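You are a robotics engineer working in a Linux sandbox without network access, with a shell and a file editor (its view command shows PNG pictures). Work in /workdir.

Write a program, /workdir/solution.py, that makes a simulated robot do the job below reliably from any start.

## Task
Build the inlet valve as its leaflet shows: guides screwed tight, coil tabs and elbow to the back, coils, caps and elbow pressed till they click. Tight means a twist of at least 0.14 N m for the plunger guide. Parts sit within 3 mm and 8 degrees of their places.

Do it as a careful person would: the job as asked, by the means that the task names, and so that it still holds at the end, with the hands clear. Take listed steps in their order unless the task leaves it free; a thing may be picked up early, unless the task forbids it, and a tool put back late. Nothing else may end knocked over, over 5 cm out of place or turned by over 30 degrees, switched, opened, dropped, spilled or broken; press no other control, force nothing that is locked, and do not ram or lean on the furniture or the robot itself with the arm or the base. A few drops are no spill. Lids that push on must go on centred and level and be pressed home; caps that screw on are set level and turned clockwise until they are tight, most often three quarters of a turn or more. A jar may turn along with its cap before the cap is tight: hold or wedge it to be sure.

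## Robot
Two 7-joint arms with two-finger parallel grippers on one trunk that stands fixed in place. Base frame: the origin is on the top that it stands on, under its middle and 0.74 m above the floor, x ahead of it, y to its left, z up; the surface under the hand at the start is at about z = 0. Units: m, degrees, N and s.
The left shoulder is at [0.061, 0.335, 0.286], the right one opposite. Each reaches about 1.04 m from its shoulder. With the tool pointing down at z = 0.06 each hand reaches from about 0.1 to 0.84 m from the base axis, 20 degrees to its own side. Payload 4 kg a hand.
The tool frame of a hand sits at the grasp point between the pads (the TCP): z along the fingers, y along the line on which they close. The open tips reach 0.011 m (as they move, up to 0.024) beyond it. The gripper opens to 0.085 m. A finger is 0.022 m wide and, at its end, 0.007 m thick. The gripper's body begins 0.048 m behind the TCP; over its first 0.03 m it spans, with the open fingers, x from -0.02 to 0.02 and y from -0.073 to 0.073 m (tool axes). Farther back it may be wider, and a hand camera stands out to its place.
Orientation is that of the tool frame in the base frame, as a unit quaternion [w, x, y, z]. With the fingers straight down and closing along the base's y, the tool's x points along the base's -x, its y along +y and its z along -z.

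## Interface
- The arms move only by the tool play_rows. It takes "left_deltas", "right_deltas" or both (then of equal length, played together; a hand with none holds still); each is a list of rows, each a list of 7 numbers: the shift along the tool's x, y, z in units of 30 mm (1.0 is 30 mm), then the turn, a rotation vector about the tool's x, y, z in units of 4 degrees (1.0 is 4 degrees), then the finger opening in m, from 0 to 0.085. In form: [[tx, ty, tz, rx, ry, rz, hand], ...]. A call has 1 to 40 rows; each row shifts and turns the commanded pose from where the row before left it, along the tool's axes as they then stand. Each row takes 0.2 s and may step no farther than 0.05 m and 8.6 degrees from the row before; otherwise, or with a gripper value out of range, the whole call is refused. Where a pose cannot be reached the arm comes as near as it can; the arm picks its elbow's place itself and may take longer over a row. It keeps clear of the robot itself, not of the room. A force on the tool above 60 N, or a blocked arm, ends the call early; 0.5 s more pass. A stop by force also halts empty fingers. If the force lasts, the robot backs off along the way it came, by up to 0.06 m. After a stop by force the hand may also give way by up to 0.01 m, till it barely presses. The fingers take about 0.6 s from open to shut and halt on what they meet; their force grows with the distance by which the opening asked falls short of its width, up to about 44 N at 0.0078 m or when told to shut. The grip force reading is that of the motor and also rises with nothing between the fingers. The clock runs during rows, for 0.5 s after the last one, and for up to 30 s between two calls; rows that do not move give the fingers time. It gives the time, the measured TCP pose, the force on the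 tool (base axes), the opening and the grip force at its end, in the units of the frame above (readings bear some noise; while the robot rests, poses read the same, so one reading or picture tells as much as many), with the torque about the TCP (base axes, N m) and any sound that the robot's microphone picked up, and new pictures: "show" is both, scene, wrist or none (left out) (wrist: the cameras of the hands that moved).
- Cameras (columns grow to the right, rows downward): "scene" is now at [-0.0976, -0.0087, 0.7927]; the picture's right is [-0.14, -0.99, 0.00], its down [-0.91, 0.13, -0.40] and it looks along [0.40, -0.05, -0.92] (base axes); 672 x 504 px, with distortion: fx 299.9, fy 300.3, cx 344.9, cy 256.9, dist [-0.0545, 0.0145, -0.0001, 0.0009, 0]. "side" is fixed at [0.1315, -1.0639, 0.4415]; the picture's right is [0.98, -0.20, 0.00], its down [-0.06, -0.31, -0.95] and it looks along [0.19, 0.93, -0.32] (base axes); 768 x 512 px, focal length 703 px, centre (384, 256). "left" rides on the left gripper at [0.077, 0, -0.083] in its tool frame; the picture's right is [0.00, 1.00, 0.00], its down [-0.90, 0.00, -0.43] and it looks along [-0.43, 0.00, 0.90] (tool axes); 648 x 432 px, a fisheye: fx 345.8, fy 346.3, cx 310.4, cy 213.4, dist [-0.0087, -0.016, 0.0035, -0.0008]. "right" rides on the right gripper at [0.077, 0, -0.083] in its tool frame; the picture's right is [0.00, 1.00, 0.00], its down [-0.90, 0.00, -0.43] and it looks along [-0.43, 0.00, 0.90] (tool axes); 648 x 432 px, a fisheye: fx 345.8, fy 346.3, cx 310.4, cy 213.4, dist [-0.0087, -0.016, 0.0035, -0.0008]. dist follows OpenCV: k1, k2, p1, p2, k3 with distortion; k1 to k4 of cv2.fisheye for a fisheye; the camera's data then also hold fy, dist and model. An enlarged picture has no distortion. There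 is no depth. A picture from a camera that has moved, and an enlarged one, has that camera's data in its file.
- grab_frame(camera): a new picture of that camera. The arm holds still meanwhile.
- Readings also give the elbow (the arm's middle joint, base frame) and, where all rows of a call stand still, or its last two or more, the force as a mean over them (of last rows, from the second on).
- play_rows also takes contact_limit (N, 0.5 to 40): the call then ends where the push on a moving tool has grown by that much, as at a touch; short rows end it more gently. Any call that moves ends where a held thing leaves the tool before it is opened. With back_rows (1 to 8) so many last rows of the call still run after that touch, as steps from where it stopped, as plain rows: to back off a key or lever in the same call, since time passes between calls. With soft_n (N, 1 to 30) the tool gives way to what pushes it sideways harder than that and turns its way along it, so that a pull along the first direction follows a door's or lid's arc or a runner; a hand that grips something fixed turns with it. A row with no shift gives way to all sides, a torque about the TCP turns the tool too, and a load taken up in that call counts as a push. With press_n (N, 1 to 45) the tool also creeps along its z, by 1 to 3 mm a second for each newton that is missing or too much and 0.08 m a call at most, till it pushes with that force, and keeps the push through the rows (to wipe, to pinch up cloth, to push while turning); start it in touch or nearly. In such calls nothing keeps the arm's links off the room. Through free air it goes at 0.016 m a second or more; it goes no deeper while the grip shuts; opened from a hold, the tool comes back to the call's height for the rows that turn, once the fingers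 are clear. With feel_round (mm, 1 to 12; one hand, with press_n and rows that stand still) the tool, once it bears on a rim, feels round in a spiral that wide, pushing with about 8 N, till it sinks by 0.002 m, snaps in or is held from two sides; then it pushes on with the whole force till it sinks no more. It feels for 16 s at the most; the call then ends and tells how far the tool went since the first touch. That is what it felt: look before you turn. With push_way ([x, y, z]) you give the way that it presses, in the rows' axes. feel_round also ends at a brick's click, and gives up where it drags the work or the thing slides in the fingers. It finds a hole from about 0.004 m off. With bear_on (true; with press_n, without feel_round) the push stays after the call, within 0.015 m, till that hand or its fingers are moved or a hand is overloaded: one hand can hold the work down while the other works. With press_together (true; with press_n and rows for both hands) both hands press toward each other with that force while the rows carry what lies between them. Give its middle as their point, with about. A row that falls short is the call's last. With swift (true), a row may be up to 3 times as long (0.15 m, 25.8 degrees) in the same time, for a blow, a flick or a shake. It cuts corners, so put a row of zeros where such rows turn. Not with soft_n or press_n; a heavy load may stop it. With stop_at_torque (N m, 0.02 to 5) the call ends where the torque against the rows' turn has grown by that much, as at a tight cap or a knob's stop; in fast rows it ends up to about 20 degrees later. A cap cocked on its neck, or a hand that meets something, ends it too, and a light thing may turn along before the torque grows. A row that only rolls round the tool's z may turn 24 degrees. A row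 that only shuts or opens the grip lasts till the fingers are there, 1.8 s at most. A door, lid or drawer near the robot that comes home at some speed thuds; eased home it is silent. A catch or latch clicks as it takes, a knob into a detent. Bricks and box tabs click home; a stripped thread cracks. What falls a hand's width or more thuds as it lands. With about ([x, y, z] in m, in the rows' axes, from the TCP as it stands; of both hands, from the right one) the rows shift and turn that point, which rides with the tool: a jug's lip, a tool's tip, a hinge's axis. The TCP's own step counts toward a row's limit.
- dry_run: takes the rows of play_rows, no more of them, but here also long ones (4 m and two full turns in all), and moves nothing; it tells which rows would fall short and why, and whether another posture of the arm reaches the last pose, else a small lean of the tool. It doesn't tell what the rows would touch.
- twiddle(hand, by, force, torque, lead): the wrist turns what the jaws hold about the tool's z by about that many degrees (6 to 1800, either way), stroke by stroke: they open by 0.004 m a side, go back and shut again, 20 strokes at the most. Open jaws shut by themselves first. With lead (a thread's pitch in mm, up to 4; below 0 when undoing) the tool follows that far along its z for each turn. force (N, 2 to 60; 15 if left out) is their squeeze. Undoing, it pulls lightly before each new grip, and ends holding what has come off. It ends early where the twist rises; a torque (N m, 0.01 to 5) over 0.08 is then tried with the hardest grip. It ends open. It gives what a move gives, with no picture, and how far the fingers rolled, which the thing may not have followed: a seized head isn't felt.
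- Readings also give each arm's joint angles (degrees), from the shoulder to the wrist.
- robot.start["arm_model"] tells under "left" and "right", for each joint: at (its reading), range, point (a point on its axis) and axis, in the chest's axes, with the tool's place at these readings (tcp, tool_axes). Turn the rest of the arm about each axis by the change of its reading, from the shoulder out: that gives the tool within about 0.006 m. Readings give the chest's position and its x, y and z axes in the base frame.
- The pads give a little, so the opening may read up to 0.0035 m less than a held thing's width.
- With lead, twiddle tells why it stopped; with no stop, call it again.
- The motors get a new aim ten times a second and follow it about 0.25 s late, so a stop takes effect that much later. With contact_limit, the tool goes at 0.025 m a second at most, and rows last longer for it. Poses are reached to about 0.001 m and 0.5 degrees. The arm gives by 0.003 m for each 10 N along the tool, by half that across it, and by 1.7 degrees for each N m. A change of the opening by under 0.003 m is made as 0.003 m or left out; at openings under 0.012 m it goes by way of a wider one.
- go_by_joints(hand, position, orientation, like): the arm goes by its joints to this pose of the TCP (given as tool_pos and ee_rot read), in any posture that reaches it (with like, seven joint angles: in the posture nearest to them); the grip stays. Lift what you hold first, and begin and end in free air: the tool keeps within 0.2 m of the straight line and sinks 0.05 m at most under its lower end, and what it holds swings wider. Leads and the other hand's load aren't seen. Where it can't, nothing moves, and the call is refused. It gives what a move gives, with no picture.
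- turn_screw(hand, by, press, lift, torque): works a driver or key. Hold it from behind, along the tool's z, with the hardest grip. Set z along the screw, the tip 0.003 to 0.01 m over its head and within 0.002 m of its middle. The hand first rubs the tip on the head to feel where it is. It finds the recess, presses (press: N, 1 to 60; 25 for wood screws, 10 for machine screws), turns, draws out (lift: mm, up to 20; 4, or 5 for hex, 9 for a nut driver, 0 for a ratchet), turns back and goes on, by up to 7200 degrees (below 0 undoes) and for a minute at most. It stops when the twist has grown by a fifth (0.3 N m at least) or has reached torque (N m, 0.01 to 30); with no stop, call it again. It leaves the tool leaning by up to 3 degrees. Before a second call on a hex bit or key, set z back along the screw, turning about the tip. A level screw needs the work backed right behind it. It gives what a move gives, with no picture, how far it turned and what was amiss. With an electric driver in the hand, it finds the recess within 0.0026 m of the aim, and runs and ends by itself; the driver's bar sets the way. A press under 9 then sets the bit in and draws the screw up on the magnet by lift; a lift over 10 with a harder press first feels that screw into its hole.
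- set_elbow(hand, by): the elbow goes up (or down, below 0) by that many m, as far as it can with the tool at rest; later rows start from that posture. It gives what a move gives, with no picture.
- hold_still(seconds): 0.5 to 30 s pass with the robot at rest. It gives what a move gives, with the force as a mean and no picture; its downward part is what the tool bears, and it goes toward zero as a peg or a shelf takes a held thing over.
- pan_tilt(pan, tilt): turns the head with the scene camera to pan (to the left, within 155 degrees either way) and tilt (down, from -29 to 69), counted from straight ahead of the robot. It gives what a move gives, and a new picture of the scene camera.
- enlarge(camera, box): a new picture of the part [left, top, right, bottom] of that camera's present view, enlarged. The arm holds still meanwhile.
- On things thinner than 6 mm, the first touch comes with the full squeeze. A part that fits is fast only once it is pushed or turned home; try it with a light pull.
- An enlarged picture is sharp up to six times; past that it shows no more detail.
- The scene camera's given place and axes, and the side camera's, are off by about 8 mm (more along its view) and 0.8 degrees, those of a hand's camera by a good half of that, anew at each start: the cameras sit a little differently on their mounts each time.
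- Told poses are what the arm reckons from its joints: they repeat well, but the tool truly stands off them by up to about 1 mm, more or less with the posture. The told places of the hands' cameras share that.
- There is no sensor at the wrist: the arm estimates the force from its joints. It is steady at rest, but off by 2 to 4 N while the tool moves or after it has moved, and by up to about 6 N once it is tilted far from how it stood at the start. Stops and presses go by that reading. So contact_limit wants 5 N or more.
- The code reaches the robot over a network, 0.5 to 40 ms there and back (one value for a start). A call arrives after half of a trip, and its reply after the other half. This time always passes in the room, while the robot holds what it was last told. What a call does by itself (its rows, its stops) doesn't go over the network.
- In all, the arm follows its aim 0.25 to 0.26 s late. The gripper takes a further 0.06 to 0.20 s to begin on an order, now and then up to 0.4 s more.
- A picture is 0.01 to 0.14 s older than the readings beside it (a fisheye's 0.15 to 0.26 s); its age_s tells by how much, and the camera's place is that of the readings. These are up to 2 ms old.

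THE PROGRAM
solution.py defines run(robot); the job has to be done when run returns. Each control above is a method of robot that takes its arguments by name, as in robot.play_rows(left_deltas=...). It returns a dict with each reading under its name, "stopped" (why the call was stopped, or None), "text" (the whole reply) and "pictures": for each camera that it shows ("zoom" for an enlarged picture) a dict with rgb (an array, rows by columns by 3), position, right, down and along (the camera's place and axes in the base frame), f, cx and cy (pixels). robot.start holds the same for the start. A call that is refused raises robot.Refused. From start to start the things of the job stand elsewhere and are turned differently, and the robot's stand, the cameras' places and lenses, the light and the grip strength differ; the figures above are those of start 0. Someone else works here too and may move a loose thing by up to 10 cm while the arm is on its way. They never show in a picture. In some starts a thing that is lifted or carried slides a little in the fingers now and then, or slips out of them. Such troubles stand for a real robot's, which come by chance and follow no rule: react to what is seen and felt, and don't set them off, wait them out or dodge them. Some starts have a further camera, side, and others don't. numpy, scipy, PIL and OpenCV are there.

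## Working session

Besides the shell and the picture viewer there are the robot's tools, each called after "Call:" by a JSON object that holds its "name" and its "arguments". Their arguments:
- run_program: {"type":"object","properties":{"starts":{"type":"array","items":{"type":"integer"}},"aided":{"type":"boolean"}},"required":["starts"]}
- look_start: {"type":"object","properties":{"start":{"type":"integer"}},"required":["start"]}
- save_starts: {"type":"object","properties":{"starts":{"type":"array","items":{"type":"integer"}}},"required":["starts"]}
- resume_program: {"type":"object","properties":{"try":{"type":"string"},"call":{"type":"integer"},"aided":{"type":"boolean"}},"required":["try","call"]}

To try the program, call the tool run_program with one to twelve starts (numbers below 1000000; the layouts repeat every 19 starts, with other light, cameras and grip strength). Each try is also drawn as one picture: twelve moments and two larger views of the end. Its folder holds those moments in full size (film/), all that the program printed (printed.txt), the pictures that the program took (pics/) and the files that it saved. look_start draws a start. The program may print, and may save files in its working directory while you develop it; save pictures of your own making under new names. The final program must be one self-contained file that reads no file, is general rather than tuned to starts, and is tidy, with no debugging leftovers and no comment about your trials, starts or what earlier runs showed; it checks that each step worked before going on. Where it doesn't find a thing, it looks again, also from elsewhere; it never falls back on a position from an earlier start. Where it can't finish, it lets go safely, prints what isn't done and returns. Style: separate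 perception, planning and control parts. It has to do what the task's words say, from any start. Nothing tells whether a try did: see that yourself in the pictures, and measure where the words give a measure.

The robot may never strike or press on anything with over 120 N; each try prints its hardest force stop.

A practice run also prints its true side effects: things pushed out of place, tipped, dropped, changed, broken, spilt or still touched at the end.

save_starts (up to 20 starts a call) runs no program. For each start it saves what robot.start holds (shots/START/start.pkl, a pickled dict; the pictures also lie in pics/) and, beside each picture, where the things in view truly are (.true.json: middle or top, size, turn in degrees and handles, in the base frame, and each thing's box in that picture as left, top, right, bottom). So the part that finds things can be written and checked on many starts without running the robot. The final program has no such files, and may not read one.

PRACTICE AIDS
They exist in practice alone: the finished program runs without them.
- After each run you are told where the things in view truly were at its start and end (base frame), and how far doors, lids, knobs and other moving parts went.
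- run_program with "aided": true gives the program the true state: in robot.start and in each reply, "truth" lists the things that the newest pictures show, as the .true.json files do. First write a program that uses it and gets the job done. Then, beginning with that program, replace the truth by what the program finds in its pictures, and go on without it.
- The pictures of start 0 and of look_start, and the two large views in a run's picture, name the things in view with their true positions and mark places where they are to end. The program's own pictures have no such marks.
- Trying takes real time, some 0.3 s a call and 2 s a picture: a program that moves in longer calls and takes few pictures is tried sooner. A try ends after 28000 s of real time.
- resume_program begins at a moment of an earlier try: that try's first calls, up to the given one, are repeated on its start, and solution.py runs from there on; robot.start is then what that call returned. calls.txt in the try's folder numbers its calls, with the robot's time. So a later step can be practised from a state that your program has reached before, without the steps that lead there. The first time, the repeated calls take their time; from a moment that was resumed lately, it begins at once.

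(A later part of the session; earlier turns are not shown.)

```bash
cd /workdir && cat src/e_kin* src/f_planning* src/f_plans*
```

```text
# ======================================================================================
# Planning: what the arms can reach, what is in the way, and routes
# ======================================================================================

class Kinematics:
    """An arm with its elbow straight up. Angles count in degrees about +z and +y in turn."""

    def __init__(self, model, chest):
        move, points, axes = chest, [], []
        for at, point, axis in zip(model["at"], np.array(model["point"]), np.array(model["axis"])):
            points.append(carry(move, point))
            axes.append(move[:3, :3] @ axis)
            move = move @ shifts(point) @ turn(axis, -at) @ shifts(-point)
        tool = move @ frame(np.array(model["tool_axes"]).T, model["tcp"])
        self.signs = np.sign(np.array(axes)[:, 1:].sum(1))
        self.shoulder = np.array([*points[0][:2], points[1][2]])
        self.upper, self.fore = points[3][2] - points[1][2], points[5][2] - points[3][2]
        self.aside = points[5][1] - points[0][1]
        self.hand = shifts(-points[5]) @ tool

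    def pose(self, angles):
        base, lift, _, bend, twist, pitch, roll = np.moveaxis(angles, -1, 0)
        return (shifts(self.shoulder) @ turns("z", base) @ turns("y", lift) @ shift(0, self.aside, self.upper)
                @ turns("y", bend) @ shift(z=self.fore) @ turns("z", twist) @ turns("y", pitch) @ turns("z", roll)
                @ self.hand)

    def postures(self, poses):
        """The angles for each pose, with the wrist folded one way and the other."""
        wrists = poses @ inverse(self.hand)
        x, y, z = np.moveaxis(wrists[..., :3, 3] - self.shoulder, -1, 0)
        out = np.sqrt(np.maximum(x * x + y * y - self.aside ** 2, 1e-6))
        base = np.degrees(np.arctan2(y, x) - np.arctan2(self.aside, out))
        cosine = (out * out + z * z - self.upper ** 2 - self.fore ** 2) / (2 * self.upper * self.fore)
        bend = np.arccos(np.clip(cosine, -1, 1))
        lift = np.arctan2(out, z) - np.arctan2(self.fore * np.sin(bend), self.upper + self.fore * np.cos(bend))
        rest = turns("y", -np.degrees(lift + bend)) @ turns("z", -base) @ wrists
        twist = np.degrees(np.arctan2(rest[..., 1, 2], rest[..., 0, 2]))
        pitch = np.degrees(np.arccos(np.clip(rest[..., 2, 2], -1, 1)))
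        roll = np.degrees(np.arctan2(rest[..., 2, 1], -rest[..., 2, 0]))
        arm = [base, np.degrees(lift), 0 * base, np.degrees(bend)]
        return np.stack([np.stack(arm + [twist, pitch, roll], -1),
                         np.stack(arm + [wrapped(twist + 180), -pitch, wrapped(roll + 180)], -1)], -2)

    @staticmethod
    def awkwardness(angles):
        """About 0 for an easy posture, 1 and more near the joints' ends, infinite beyond them."""
        base, _, _, bend, twist, pitch, roll = np.moveaxis(np.abs(angles), -1, 0)
        near = np.stack([ramp(base, 90, 150), ramp(bend, 132, 143), ramp(bend, 55, 15), ramp(twist, 80, 165),
                         ramp(pitch, 98, 114), ramp(roll, 130, 168)])
        return np.where(near.max(0) < 1, 2 * (near ** 2).sum(0) + 0.5 * ramp(pitch, 20, 0), np.inf)

    def strain(self, poses):
        return self.awkwardness(self.postures(poses)).min(-1)

    def posture_near(self, pose, joints):
        """The angles for a pose that are most like these readings of the joints."""
        now, postures = np.array(joints) * self.signs, self.postures(pose)
        postures[:, 4::2] = now[4::2] + wrapped(postures[:, 4::2] - now[4::2])
        return postures[np.argmin(np.abs(postures - now)[:, 4:].sum(1))]

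    def postures_after(self, first, pose):
        """The usable angles for a pose, the handiest to go on to first."""
        postures = self.postures(pose)
        costs = self.awkwardness(postures) + np.abs(postures - first).sum(1) / 200
        return [postures[i] for i in np.argsort(costs) if np.isfinite(costs[i]) or i == np.argmin(costs)]

    def way(self, first, last):
        """Tool poses between two postures: the wrist's joints turn evenly, and the tool goes round the shoulder."""
        shares = np.linspace(0, 1, 3 + int(np.abs(last - first).max() / 10))[1:, None]
        ends = self.pose(np.array([first, last]))[:, :3, 3] - self.shoulder
        polar = np.stack([np.hypot(ends[:, 0], ends[:, 1]), np.arctan2(ends[:, 1], ends[:, 0]), ends[:, 2]], 1)
        out, around, up = (polar[0] + shares * (polar[1] - polar[0])).T
        angles = first + shares * (last - first)
        for _ in range(8):
            poses = self.pose(angles)
            poses[:, :3, 3] = self.shoulder + np.stack([out * np.cos(around), out * np.sin(around), up], 1)
            angles[:, :4] += 0.5 * (self.postures(poses)[:, 0, :4] - angles[:, :4])
        return list(poses)


@functools.lru_cache(maxsize=None)
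def bare_hand(opening_mm):
    return Cloud(hand_shape(opening_mm)[1])


def hand_cloud(opening, load=None):
    """Points all over the hand, and over the part that it carries (a Thing in the tool frame)."""
    if load is None:
        return bare_hand(round(opening / MM))
    return Cloud(np.vstack([hand_shape(round(opening / MM))[1], carry(load.pose, load.kind.model.skin(3 * MM)[0])]))


def lean(poses):
    """How far the tool points away from straight down."""
    return angle_between(poses[..., :3, 2], -UP)


def camera_place(tool):
    return (tool @ CAMERA_ON_TOOL)[..., :3, 3]


def share_hidden(blinds, target, size, eye):
    around = target + size * np.vstack([np.eye(3), -np.eye(3)[:2], np.zeros(3)]) / 2
    return np.mean(np.any([np.zeros(len(around))] + [
        model.hides(carry(inverse(pose), around), carry(inverse(pose), eye)) for model, pose in blinds], axis=0))


def vantage(arm, bench, target, distance, slant, seen_from=(), size=20 * MM):
    """A tool pose from which the hand camera sees the target beside the fingers, and its cost.

    slant is the wanted angle between the line of sight and the vertical; seen_from lists the
    places of earlier views, which the new one should differ from.
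    """
    spot = carry(CAMERA_ON_TOOL, distance * turn("x", 12)[:3, 2])
    own_slant = angle_between(spot - CAMERA_ON_TOOL[:3, 3], UP)
    headings, slants = (grid.ravel() for grid in np.meshgrid(range(0, 360, 15), slant + np.arange(-24, 25, 12)))
    poses = shifts(target) @ turns("z", headings) @ turns("y", own_slant - slants) @ TOOL_DOWN @ shifts(-spot)
    eyes = camera_place(poses)
    cost = arm.kinematics.strain(poses) + np.abs(slants - slant) / 20
    cost += angle_between(poses[:, :3, 0], arm.pose[:3, 0]) / 200
    for eye in seen_from:
        cost += 3 * ramp(angle_between(eyes - target, eye - target), 40, 0)
    cost[arm.cloud.clearance(poses, bench.obstacles(arm.side)) < 12 * MM] = np.inf
    tried, blinds = np.argsort(cost)[:16], bench.blinds(target, size)
    cost = cost[tried] + [3 * share_hidden(blinds, target, size, eye) for eye in eyes[tried]]
    return poses[tried[cost.argmin()]], cost.min()


def crossings(arm, start, goal):
    """Ways from one pose to another: by the wrist's joints, straight, and by way of the middle of the bench."""
    kinematics = arm.kinematics
    first = kinematics.posture_near(start, arm.joints)
    lasts = kinematics.postures_after(first, goal)
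    for last in lasts:
        yield kinematics.way(first, last)[:-1]
    yield stepped([start, goal], 45 * MM, 10)[:-1]
    for last, (x, y) in itertools.product(lasts, ((0.32, 0.05), (0.3, -0.1), (0.38, 0.2))):
        middle = kinematics.postures(shift(x, y * OUTWARD[arm.side], 0.14) @ TOOL_DOWN)[0]
        middle[6] = (first[6] + last[6]) / 2
        yield kinematics.way(first, middle) + kinematics.way(middle, last)[:-1]


def routes(arm, bench, goal):
    """Free ways to the goal as lists of poses: straight if that is short, else up, across and down."""
    start, obstacles, cloud = arm.pose, bench.obstacles(arm.side), arm.cloud

    def free(way):
        poses = np.array(stepped(way, 15 * MM, 6))
        margin = min(12 * MM, cloud.clearance(np.array([way[0], way[-1]]), obstacles).min() - 1 * MM)
        return cloud.clearance(poses, obstacles).min() >= margin

    def above(floor, pose):
        return raised(pose, max(floor - cloud.lowest(pose), 0))

    if np.all(np.less(apart(start, goal), (30 * MM, 20))) and free([start, goal]):
        yield [goal]
    for floor in (0.06, 0.085, 0.125, 0.17):
        up, over = above(floor, start), above(floor, goal)
        if floor > 0.12 or cloud.clearance(np.array([up, over]), [thing.body for thing in bench.things]).min() > 11 * MM:
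            for across in crossings(arm, up, over):
                way = [up, *(above(floor, pose) for pose in across), over]
                if free(way):
                    yield way + [goal]


def stepped(poses, stride, swing):
    """The poses after the first, with enough more between them to keep each step small."""
    result = []
    for a, b in zip(poses, poses[1:]):
        distance, angle = apart(a, b)
        count = max(1, int(np.ceil(max(distance / stride, angle / swing))))
        result += [between(a, b, (i + 1) / count) for i in range(count)]
    return result


# The hand camera's line of sight to the pads.
SIGHT = Cloud(np.linspace(CAMERA_ON_TOOL[:3, 3], (0.02, 0, 0), 24))


@dataclasses.dataclass(eq=False)
class Plan:
    """How an arm takes a thing and where it puts it."""

    arm: "Arm"
    thing: Thing
    grip: np.ndarray            # the tool's pose in the thing's frame
    width: float
    opening: float
    goal: np.ndarray            # the thing's pose when it is let go
    release: float
    final: bool                 # whether the goal is in the valve
    cost: float


def tightness(gap):
    """What it costs to pass something by so little."""
    return np.where(gap > 0.8 * MM, 2 * ramp(gap, 3 * MM, 0.5 * MM) ** 2, np.inf)


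def room_for(poses, width, obstacles, own=()):
    """The best opening for a hand that comes down to each pose and shuts on a width, and what that costs."""
    def gaps(opening, chosen, heights, obstacles):
        stack = np.vstack([raised(poses[chosen], z * MM) for z in heights])
        return hand_cloud(opening).clearance(stack, obstacles, 4 * MM).reshape(len(heights), -1).min(0)

    shut = tightness(gaps(width, slice(None), [0], obstacles))
    openings, costs = np.zeros(len(poses)), np.full(len(poses), np.inf)
    for spare, penalty in ((16 * MM, 0.0), (10 * MM, 0.4), (6.5 * MM, 1.0)):
        chosen = np.flatnonzero(costs > shut + penalty)
        if len(chosen):
            cost = np.maximum(shut[chosen], tightness(gaps(width + spare, chosen, (0, 15, 35), [*obstacles, *own])))
            openings[chosen[cost + penalty < costs[chosen]]] = width + spare
            costs[chosen] = np.minimum(costs[chosen], cost + penalty)
    return openings, costs + 0.7 * (SIGHT.clearance(poses, obstacles, 4 * MM) < 3 * MM)


def clears_itself(kind, grips, width):
    """Whether the pads can shut without the hand meeting any other part of the thing."""
    hand, own = hand_cloud(width + 2 * MM), [(kind.model, np.eye(4))]
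    return np.minimum(hand.clearance(grips, own, MM), hand.clearance(grips @ shift(z=MM), own, MM)) > 0.3 * MM


@functools.lru_cache(maxsize=None)
def pinch_frame(hold, sign, approach):
    """The tool's axes at the middle of a hold, turned about the closing line by the approach."""
    closing = sign * np.array(hold.closing or (0, 1, 0), float)
    down = -UP if abs(closing[2]) < 0.5 else np.array([1.0, 0, 0])
    return frame(np.array([np.cross(closing, down), closing, down]).T, hold.contacts.mean(0)) @ turn("y", approach)


@functools.lru_cache(maxsize=None)
def pinches(kind, hold, sign, approach):
    """Tool poses in the part's frame that put the pads on a hold from one direction, and their costs."""
    tip = tip_reach(hold.width)
    grips = pinch_frame(hold, sign, approach) @ shifts(
        [(x * MM, 0, depth * MM - tip) for x in range(-16, 17, 2) for depth in range(-12, 16)])
    contacts = carry(inverse(grips), hold.contacts)
    covered = (np.abs(contacts[..., 0]) < PAD_HALF_WIDTH - MM) & (np.abs(contacts[..., 2] - tip + 18 * MM) < 17.5 * MM)
    count = covered.sum(-1)
    off_centre = np.abs((contacts[..., 0] * covered).sum(-1)) / np.maximum(count, 1) / PAD_HALF_WIDTH
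    costs = 4 * ramp(count, min(12, len(hold.contacts)), 2) ** 2 + ramp(count, 22, 6) + off_centre
    usable = count >= 3
    usable[usable] = clears_itself(kind, grips[usable], hold.width)
    return grips[usable], costs[usable]


@dataclasses.dataclass(eq=False)
class Destination:
    """Poses, alike but for place and heading, at which a thing may be let go; and what each costs."""

    goals: np.ndarray
    costs: np.ndarray
    most_lean: float
    final: bool


def grasps(bench, kind, pose, destination):
    """Grips, widths and costs, one for each direction from which a thing can be taken and also put down."""
    goal, valve, found = destination.goals[0], bench.valve, []
    for rank, hold in enumerate(kind.holds):
        if hold.closing is not None:
            sides = [(0, 1), (0, -1)]
        elif abs(pose[2, 2]) > 0.99:
            sides = [(spin, 1) for spin in range(0, 360, 15)]
        else:
            sides = [(uphill(pose) + flip + roll, 1) for flip in (0, 180) for roll in (-28, -14, 0, 14, 28)]
        hand = hand_cloud(hold.width + 6 * MM)
        tips = np.array([(x, y, tip_reach(hold.width)) for x in np.linspace(-1, 1, 5) * PAD_HALF_WIDTH
                         for y in (hold.width / 2 + MM, hold.width / 2 + 6 * MM)])
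        for (spin, sign), approach in itertools.product(sides, range(-180, 180, 10 if len(sides) > 12 else 5)):
            axes = turns("z", spin) @ pinch_frame(hold, sign, approach)
            here, there = pose @ axes, goal @ axes
            slope = max(abs(here[2, 1]), abs(there[2, 1]))
            if slope > 0.5 or here[2, 2] > -0.24 or there[2, 2] > -np.cos(np.radians(destination.most_lean + 3)):
                continue
            grips, costs = pinches(kind, hold, sign, approach)
            grips = turns("z", spin) @ grips
            for owner, tool, level in ((pose, here, kind.model.lowest(pose)), (goal, there, BOARD_TOP)):
                costs = costs + tightness(hand.lowest(tool) + (owner @ grips)[:, 2, 3] - tool[2, 3] - level)
            grips, costs = grips[np.argsort(costs)[:120]], np.sort(costs)[:120]
            if destination.final and len(costs):
                costs += tightness(valve.kind.model.distance(carry(inverse(valve.pose) @ goal @ grips, tips)).min(1))
            if len(costs) and np.isfinite(costs.min()):
                grip = grips[costs.argmin()]
                leaning = sum(0.3 * (angle > 4) + (angle / 70) ** 3 for angle in (lean(here), lean(there)))
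                end_on = ramp(angle_between(camera_place(grip) - kind.model.bounds[0], UP), 28, 10)
                if kind.round or clears_itself(kind, grip[None], hold.width)[0]:
                    found.append((grip, hold.width, costs.min() + leaning + 3 * slope + rank + end_on))
    return [np.array(column) for column in zip(*found)] or [np.zeros((0, 4, 4)), np.zeros(0), np.zeros(0)]


def outlook(arms, bench, kind, poses, destination):
    """Roughly what it will cost to bring a thing from each of these poses on to a destination."""
    grips, widths, costs = grasps(bench, kind, poses[0], destination)
    grips, widths, costs = (column[np.argsort(costs)[:24]] for column in (grips, widths, costs))
    best = np.full(len(poses), np.inf)
    for arm in arms if len(costs) else ():
        onward = (arm.kinematics.strain(destination.goals[::5] @ grips[:, None]) + destination.costs[::5]).min(1)
        total = costs + onward + arm.kinematics.strain(poses[:, None] @ grips)
        hand, obstacles = hand_cloud(widths[0] + 16 * MM), bench.obstacles(arm.side)
        for choice in np.argsort(total, axis=1).T[:3]:
            cost = total[np.arange(len(poses)), choice]
            better = np.flatnonzero(cost < best)
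            free = hand.clearance(raised(poses[better] @ grips[choice[better]], 6 * MM), obstacles, 6 * MM) > 5 * MM
            best[better[free]] = cost[better[free]]
    return best


def plan_move(arm, bench, thing, choices, destination, dice, ceiling):
    """The best way for one arm to bring a thing to a destination for less than the ceiling, or None."""
    grips, widths, costs = choices
    picks, places = thing.pose @ grips, destination.goals @ grips[:, None]
    swing = np.abs(wrapped(heading(places @ turn("z", 90)) - heading(picks @ turn("z", 90))[:, None]))
    total = ((costs + dice(len(costs)) + arm.kinematics.strain(picks))[:, None] + arm.kinematics.strain(places)
             + destination.costs + dice(len(destination.costs)) + swing / 400 + 0.5 * arm.parked)
    obstacles, own = bench.obstacles(arm.side), [(thing.kind.model, thing.pose)]
    openings, releases = np.full(len(picks), -1.0), np.full(total.shape, -1.0)
    for _ in range(40):
        rows, columns = np.unravel_index(np.argsort(total, axis=None)[:32], total.shape)
        if releases[rows[0], columns[0]] >= 0 or total[rows[0], columns[0]] >= ceiling:
            break
        for width in set(widths[rows]):
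            fresh = np.unique(rows[(openings[rows] < 0) & (widths[rows] == width)])
            if len(fresh):
                openings[fresh], extra = room_for(picks[fresh], width, obstacles, own)
                total[fresh] += extra[:, None]
            fresh = (releases[rows, columns] < 0) & (widths[rows] == width) & (total[rows, columns] < ceiling)
            if fresh.any():
                pairs = rows[fresh], columns[fresh]
                releases[pairs], extra = room_for(places[pairs], width, obstacles)
                total[pairs] += extra
    total[releases < 0] = np.inf
    row, column = np.unravel_index(total.argmin(), total.shape)
    if total[row, column] >= ceiling:
        return None
    return Plan(arm, thing, grips[row], widths[row], openings[row], destination.goals[column],
                releases[row, column], destination.final, total[row, column])


def free_spots(bench, thing):
    """Roomy spots on the board, spread out, best near the thing's way to the valve; and their costs."""
    spots = carry(bench.board, np.array([(x, y, BOARD_TOP) for x in np.arange(-0.12, 0.11, 0.02)
                                         for y in np.arange(-0.3, 0.31, 0.02)]))
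    room = np.min([other.kind.model.distance(carry(inverse(other.pose), spots + 10 * MM * UP))
                   for other in bench.things], axis=0)
    costs = np.where(room > thing.radius + 5 * MM, 2 * ramp(room, 75 * MM, 25 * MM), np.inf)
    costs += np.linalg.norm(spots - thing.middle, axis=1) + np.linalg.norm(spots - bench.valve.middle, axis=1)
    chosen = []
    for index in np.argsort(costs):
        if all(np.linalg.norm(spots[index] - spots[i]) > 70 * MM for i in chosen):
            chosen.append(index)
    return spots[chosen[:10]], costs[chosen[:10]] - costs.min()


def resting_poses(thing, spots, tilt, spin):
    """Poses at each of the spots and at all headings in which a thing just touches the board."""
    pose = turn("y", tilt) @ turn("z", spin) @ shifts(-thing.kind.model.bounds[0])
    if thing.kind.round:
        pose = pose @ turn("z", 180 - uphill(thing.pose))
    poses = turns("z", range(0, 360, 20)) @ raised(pose, -thing.kind.model.lowest(pose))
    return (shifts(spots)[:, None] @ poses).reshape(-1, 4, 4)


def plan_next(arms, bench, thing, step, dice, reluctance):
    """The best next move for a thing: into the valve, or onto the board in a handier pose; or None.

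    dice(count) gives small random costs, and reluctance is what a further move is taken to cost.
    """
    kind, bench, best = thing.kind, bench.without(thing), None
    readings = [thing, dataclasses.replace(thing, pose=thing.pose @ kind.flip)] if kind.reversible else [thing]
    goals = bench.valve.pose @ step.home @ turns("z", range(0, 360, 15) if kind.round else [0])
    destinations = [Destination(goals, np.zeros(len(goals)), step.lean, True)]
    for rest in (None, *kind.rests[:2]):
        if best and best.cost < reluctance * len(destinations) + 1.5:
            break
        if rest:
            spots, costs = free_spots(bench, thing)
            settled = resting_poses(thing, spots, *rest)
            onward = np.min([outlook(arms, bench, kind, settled, later) for later in destinations], axis=0)
            costs = np.repeat(costs, len(settled) // len(spots)) + reluctance + onward
            if rest[0] == 0:
                costs += kind.unsteady
                rest = min(kind.righting, thing.tilt), 0
            destinations.append(Destination(resting_poses(thing, spots, *rest), costs, 73, False))
        for reading in readings:
            choices = grasps(bench, kind, reading.pose, destinations[-1])
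            for arm in sorted(arms, key=lambda arm: arm.parked) if len(choices[0]) else ():
                ceiling = best.cost if best else np.inf
                best = plan_move(arm, bench, reading, choices, destinations[-1], dice, ceiling) or best
    return best


def upright_pose(valve, step, height, opening, headings):
    """Tool poses that hold the finger tips on a step's axis at a height over its home."""
    return valve.pose @ step.home @ shift(z=height + tip_reach(opening)) @ turns("z", headings) @ TOOL_DOWN


def plan_upright(arms, bench, step, height, opening, dice, headings, swing):
    """The arm and the heading with most room for working on a fitted part from above.

    The bench must not hold that part. The hand has to be free to turn clockwise by the swing.
    """
    swept = np.array(headings)[:, None] - np.linspace(0, swing, 1 + int(np.ceil(abs(swing) / 15)))
    poses, options = upright_pose(bench.valve, step, height, opening, swept), []
    for arm in arms:
        obstacles = bench.obstacles(arm.side)
        gaps = hand_cloud(opening).clearance(poses.reshape(-1, 4, 4), obstacles, 8 * MM).reshape(swept.shape)
        costs = (tightness(gaps / 2) + arm.kinematics.strain(poses)).max(1)
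        costs += (0.7 * (SIGHT.clearance(poses[:, 0], obstacles, 4 * MM) < 3 * MM) + dice(len(costs))
                  + 1.5 * arm.parked + np.abs(arm.kinematics.postures(poses[:, 0])[:, 0, 6]) / 200)
        options.append((costs.min(), arm, headings[costs.argmin()]))
    cost, arm, chosen = min(options, key=lambda option: option[0])
    if not np.isfinite(cost):
        raise Setback(f"no room for the hand over the {step}")
    return arm, chosen
```

```bash
cd /workdir && cat src/g_control* src/h_scouting*
```

```text
# ======================================================================================
# Control: moving an arm, gripping and taking pictures
# ======================================================================================

class Arm:
    """One arm with its hand and camera. Both arms share the dict of the latest readings."""

    def __init__(self, robot, side, readings):
        self.robot, self.side, self.readings = robot, side, readings
        chest = frame(np.array(readings["chest axes"]).T, readings["chest position"])
        self.kinematics = Kinematics(robot.start["arm_model"][side], chest)
        self.lens = robot.start["pictures"][side]
        self.mounting = np.eye(4)
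        self.opening = FULL_OPENING
        self.parked = False
        self.grey = None        # the board's tone in the latest picture that showed it
        self.sounds = []
        self.held_width = 0.0
        self.load = None        # the Thing in the fingers, with its pose in the tool frame

    def call(self, control, **arguments):
        try:
            reply = getattr(self.robot, control)(**arguments)
        except self.robot.Refused as refusal:
            raise Setback(f"{control} was refused: {refusal}") from None
        self.readings.update(reply)
        if reply.get("heard"):
            self.sounds.append(str(reply["heard"]))
        return reply

    def reading(self, name):
        return np.array(self.readings[f"{self.side}_{name}"])

    @property
    def pose(self):
        return frame(Rotation.from_quat(np.roll(self.reading("ee_rot"), -1)).as_matrix(), self.reading("tool_pos"))

    @property
    def joints(self):
        return self.reading("joint angles")

    @property
    def gap(self):
        return self.opening if self.load is None else self.held_width

    @property
    def cloud(self):
        return hand_cloud(self.gap, self.load)

    def rows(self, moves):
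        """The argument that has this hand make steps of three shifts and a rotation vector each."""
        scale = np.repeat([30 * MM, np.radians(4)], 3)
        return {f"{self.side}_deltas": [[*map(float, move / scale), float(self.opening)] for move in moves]}

    def moves(self, poses, stride=45 * MM, swing=8):
        way = [self.pose] + stepped([self.pose, *poses], stride, swing)
        return [move_between(a, b) for a, b in zip(way, way[1:])]

    def play(self, moves, **options):
        """Plays steps until they end or a call stops."""
        for first in range(0, len(moves), 40):
            reply = self.call("play_rows", **self.rows(moves[first:first + 40]), **options)
            if reply["stopped"]:
                break
        return reply

    def follow(self, poses, stride=45 * MM, **options):
        return self.play(self.moves(poses, stride) + [np.zeros(6)], **options)

    def stay(self, rows, **options):
        return self.play(np.zeros((rows, 6)), **options)

    def is_at(self, pose, distance=3 * MM, angle=2.0):
        return np.all(np.less(apart(self.pose, pose), (distance, angle)))

    def can_follow(self, poses):
        every = 1 + len(poses) // 40
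        reply = self.call("dry_run", **self.rows(self.moves(poses[::-every][::-1], 1.0, 180)))
        return not reply.get(f"{self.side} hand would fall short")

    def travel(self, bench, goal, onward=None):
        """Goes to a pose in free air, in a posture from which the hand can go on to another."""
        self.parked = False
        onward = [] if onward is None else [onward]
        for _ in range(3):
            way = next((way for way in itertools.islice(routes(self, bench, goal), 8)
                        if len(way) == 1 or self.can_follow(way + onward)), None)
            if way is None:
                self.unwind(bench)
                continue
            for leg in (way[:-1], way[-1:]):
                if leg and not (len(leg) == 1 and self.is_at(leg[0], 1 * MM, 0.5)):
                    stopped = self.follow(leg)["stopped"]
                    if stopped:
                        raise Setback(f"the {self.side} arm was stopped on its way: {stopped}")
                    self.raise_elbow()
                    if not self.is_at(leg[-1], 5 * MM, 3):
                        break
            if self.is_at(goal, 5 * MM, 3):
                return
        raise Setback(f"the {self.side} arm does not reach its goal")

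    def raise_elbow(self):
        lift = self.kinematics.postures(self.pose)[0, 1]
        highest = self.kinematics.shoulder[2] + self.kinematics.upper * np.cos(np.radians(lift))
        if self.reading("elbow")[2] < highest - 15 * MM:
            self.call("set_elbow", hand=self.side, by=0.3)

    def unwind(self, bench=None):
        """Goes by the joints to its resting posture, with the elbow up and room in the wrist."""
        if bench:
            self.rise(max(0.16 - self.cloud.lowest(self.pose), 0))
        angles = self.resting_angles()
        goal = self.kinematics.pose(angles)
        self.call("go_by_joints", hand=self.side, position=goal[:3, 3].tolist(),
                  orientation=np.roll(Rotation.from_matrix(goal[:3, :3]).as_quat(), 1).tolist(),
                  like=(angles * self.kinematics.signs).tolist())

    def resting_angles(self):
        roll = np.clip(self.joints[6] * self.kinematics.signs[6], -100, 100)
        return np.array([25 * OUTWARD[self.side], 0, 0, 75, 0, 100, roll])

    def park(self, bench):
        if not self.parked:
            self.travel(bench, self.kinematics.pose(self.resting_angles()))
            self.parked = True

    def settle(self, goal):
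        """Makes a short move, and then good what it fell short by."""
        for _ in range(3):
            if self.is_at(goal, 0.3 * MM, 0.4):
                break
            stopped = self.follow([goal])["stopped"]
            if stopped:
                raise Setback(f"the {self.side} hand was stopped: {stopped}")
        if not self.is_at(goal, 1.5 * MM, 1.5):
            raise Setback(f"the {self.side} hand fell short of its goal")

    def lower(self, goal, slowly=6 * MM):
        """Goes to a pose, the last of the way slowly, unless it touches something; tells how far above it is."""
        near = raised(goal, np.clip(self.pose[2, 3] - goal[2, 3], 0, slowly))
        self.play(self.moves([near, *stepped([near, goal], 1.5 * MM, 2)], 5 * MM, 2), contact_limit=7)
        return self.pose[2, 3] - goal[2, 3]

    def rise(self, height):
        return self.follow([raised(self.pose, height)], 15 * MM)

    def press(self, force, rows=8, **options):
        """Pushes straight down."""
        return self.stay(rows, press_n=force, push_way=(-self.pose[2, :3]).tolist(), **options)

    def grip(self, opening):
        self.opening = float(np.clip(opening, 0, FULL_OPENING))
        self.stay(2)
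        return float(self.reading("width"))

    def let_go(self, opening):
        self.load = None
        self.grip(opening)

    def picture(self, bench, target, radius):
        """An enlarged view of a ball round the target."""
        sight = carry(inverse(self.pose @ CAMERA_ON_TOOL @ self.mounting), target)
        focal, size = self.lens["f"], np.array(self.lens["rgb"].shape[1::-1])
        middle = (self.lens["cx"], self.lens["cy"]) + focal * unit(sight[:2]) * np.radians(angle_between(sight, UP))
        half = int(np.clip(focal * np.arctan(radius / np.linalg.norm(sight)), 54, size.min() / 2 - 1))
        middle = np.clip(np.rint(middle), half, size - half).astype(int)
        reply = self.call("enlarge", camera=self.side, box=[*map(int, middle - half), *map(int, middle + half)])
        view = View(reply["pictures"]["zoom"], self.pose, self.mounting)
        view.blinds = [(hand_shape(round(self.gap / MM))[0], self.pose)]
        tone = board_grey(view, bench)
        view.grey = self.grey = tone if tone is not None else self.grey if self.grey is not None else np.full(3, 4.5)
        return view


class Scout:
    """Takes the hand cameras where they are needed, and keeps the bench up to date."""

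    def __init__(self, robot):
        readings = dict(robot.start)
        self.robot = robot
        self.arms = [Arm(robot, side, readings) for side in OUTWARD]
        self.bench = None
        self.fitted = ()        # the steps whose parts are in the valve
        self.doubted = []       # those of them that the latest views did not bear out

    def use(self, arm):
        """Parks the other arm."""
        for other in self.arms:
            if other is not arm:
                other.park(self.bench)
        return arm

    def look(self, target, distance, slant, radius, earlier=(), arms=None):
        """A view of a ball round the target, from another side than the earlier views."""
        eyes = [view.eye for view in earlier]
        options = [(arm, *vantage(arm, self.bench, target, distance, slant, eyes)) for arm in arms or self.arms]
        arm, pose, cost = min(options, key=lambda option: option[2] + option[0].parked)
        if not np.isfinite(cost):
            raise Setback("no camera can be brought to look there")
        self.use(arm).travel(self.bench, pose)
        return arm.picture(self.bench, target, radius)

    def look_round(self, target, distance, slants, radius, arms=None):
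        views = []
        for slant in slants:
            views.append(self.look(target, distance, slant, radius, views, arms))
        return views

    def get_bearings(self):
        """Finds the board, the valve and the loose things, and calibrates both hand cameras on the way."""
        for arm in self.arms:
            arm.unwind()
            arm.parked = True
        self.bench, views = Bench(self.seek_board()), []
        for arm in self.arms:
            if self.bench.valve is None:
                self.seek_valve([arm])
            valve_views = self.look_round(self.bench.valve.middle, 0.24, (15, 35, 35), 0.085, [arm])
            arm.mounting, self.bench.valve = calibrate(valve_views, self.bench.valve)
            if self.bench.valve.support < 0.4:
                self.bench.valve = None
                raise Setback(f"the {arm.side} camera could not be calibrated")
            views += self.sweep(0, [OUTWARD[arm.side]], [arm])
        board = find_board(views, 4 * MM)
        self.bench.board = refine_board(self.bench.board if board is None else board, views)
        self.take_stock(views)

    def seek_board(self):
        picture = self.robot.start["pictures"]["scene"]
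        for pan, tilt in ((0, 66), (-20, 60), (20, 60), (0, 50)):
            board = find_board([View(picture)], 5 * MM)
            if board is not None:
                return board
            picture = self.arms[0].call("pan_tilt", pan=pan, tilt=tilt)["pictures"]["scene"]
        raise Setback("the board is not to be seen")

    def seek_valve(self, arms=None):
        for x, y in itertools.product((-0.04, 0.04), (0, 0.18, -0.18)):
            target = carry(self.bench.board, np.array([x, y, 0.03]))
            valve = find_valve(Clues(self.look(target, 0.33, 15, 0.17, arms=arms)), valve_with(self.fitted), target)
            if valve:
                self.bench.valve = valve
                return
        raise Setback("the valve is not to be seen")

    def sweep(self, count, sides=(1, -1), arms=None):
        """Views that cover the board and the table before it; each count looks from other places."""
        xs, ys = ((-0.16, 0.04), (0.285, 0.095)) if count == 0 else ((-0.22, -0.08, 0.07), (0.4, 0.24, 0.08))
        views = []
        for side in sides:
            for row, y in enumerate(ys[::side]):
                for x in xs[::(-1) ** row]:
                    target = carry(self.bench.board, np.array([x, side * y, 0.015]))
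                    with contextlib.suppress(Setback):
                        views.append(self.look(target, 0.34 if count == 0 else 0.28, (15, 35, 10)[count % 3],
                                               0.15 if count == 0 else 0.12, arms=arms))
        return views

    def wanting(self, kind):
        """How many more of a kind the leaflet needs than are known."""
        needed = sum(step.kind is kind and step not in self.fitted for step in LEAFLET)
        return needed - sum(thing.kind is kind for thing in self.bench.loose)

    def note(self, things):
        """Puts things on the bench in place of any that were thought to be there."""
        for thing in sorted(things, key=lambda thing: -thing.merit):
            replaced = [other for other in self.bench.loose if other.clashes(thing)]
            alike = sum(other.kind is thing.kind for other in replaced)
            if thing.sure or (self.wanting(thing.kind) + alike > 0 and len(replaced) == alike):
                self.bench.loose = self.bench.without(*replaced).loose + [thing]

    def take_stock(self, views):
        """Notes what is plain in the views, and looks closely at what might be a missing part."""
        seen = best_of([thing for view in views for thing in glimpse(view, self.bench)])
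        self.note([thing for thing in seen if thing.sure])
        hints = sorted((thing for thing in seen if not thing.sure), key=lambda thing: -thing.support * thing.share)
        for hint in hints:
            if any(self.wanting(kind) > 0 for kind in LOOSE_KINDS if kind.colour == hint.kind.colour):
                if not any(hint.clashes(thing) for thing in self.bench.loose):
                    with contextlib.suppress(Setback):
                        self.inspect(hint)

    def inspect(self, doubted):
        """Looks closely at the place of a thing, which has to show up anew, and returns what is there."""
        found = study(self.look_round(doubted.middle, 0.2, (25, 35), 0.07), self.bench, doubted)
        self.bench = self.bench.without(doubted)
        self.note(found)
        return [thing for thing in found if thing in self.bench.loose]

    def search(self, kind, near, count):
        """Looks for a missing part: first round a place, then everywhere."""
        if near is not None:
            self.take_stock(self.look_round(np.array([*near[:2], 0.02]), 0.3, (15, 30), 0.15))
        if not any(thing.kind is kind for thing in self.bench.loose):
            views = self.sweep(count)
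            self.bench.loose = [thing for thing in self.bench.loose if thing.kind in HOLDERS]
            self.take_stock(views)

    def track_valve(self, *views):
        """Notes where the valve is; returns the views, shifted so that they agree on that."""
        found = [follow_valve(self.bench.valve, view) for view in views]
        if not all(found) or apart(found[0].pose, found[-1].pose)[0] > 4 * MM:
            raise Setback("the valve is not where it was")
        pose = between(found[0].pose, found[-1].pose, 0.5)
        self.bench.valve = dataclasses.replace(found[0], pose=pose)
        return [view.moved(pose @ inverse(valve.pose)) for view, valve in zip(views, found)]

    def view_valve(self, target):
        """Two views of a spot on the valve (in its frame), which is sought anew if it has moved."""
        with contextlib.suppress(Setback):
            return self.track_valve(*self.look_round(carry(self.bench.valve.pose, target), 0.2, (30, 35), 0.08))
        self.seek_valve()
        return self.track_valve(*self.look_round(carry(self.bench.valve.pose, target), 0.22, (20, 30), 0.09))

    def review(self, step):
        """How the part of a step sits in the valve, or None if it is not there. Other parts may come into doubt."""
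        views = self.view_valve(step.home[:3, 3] * (1, 0.6, 1) + step.kind.height / 2 * UP)
        valve, others = self.bench.valve, self.others(step)
        part = seated_part(step, valve, others, views)
        self.set_fitted([*others, step] if part else others)
        self.doubted = [other for other in others if not other.fastening and not covered(other, self.fitted)
                        and seems_gone(other, valve, self.others(other), views)]
        return part and Misfit.of(step, valve, part.pose)

    def set_fitted(self, steps):
        self.fitted = tuple(step for step in LEAFLET if step in steps)
        self.bench.valve.kind = valve_with(self.fitted)

    def others(self, step):
        return tuple(other for other in self.fitted if other is not step)

    def heard_click(self):
        return any("snap" in sound or "click" in sound for arm in self.arms for sound in arm.sounds)

    def forget_sounds(self):
        for arm in self.arms:
            arm.sounds.clear()
```

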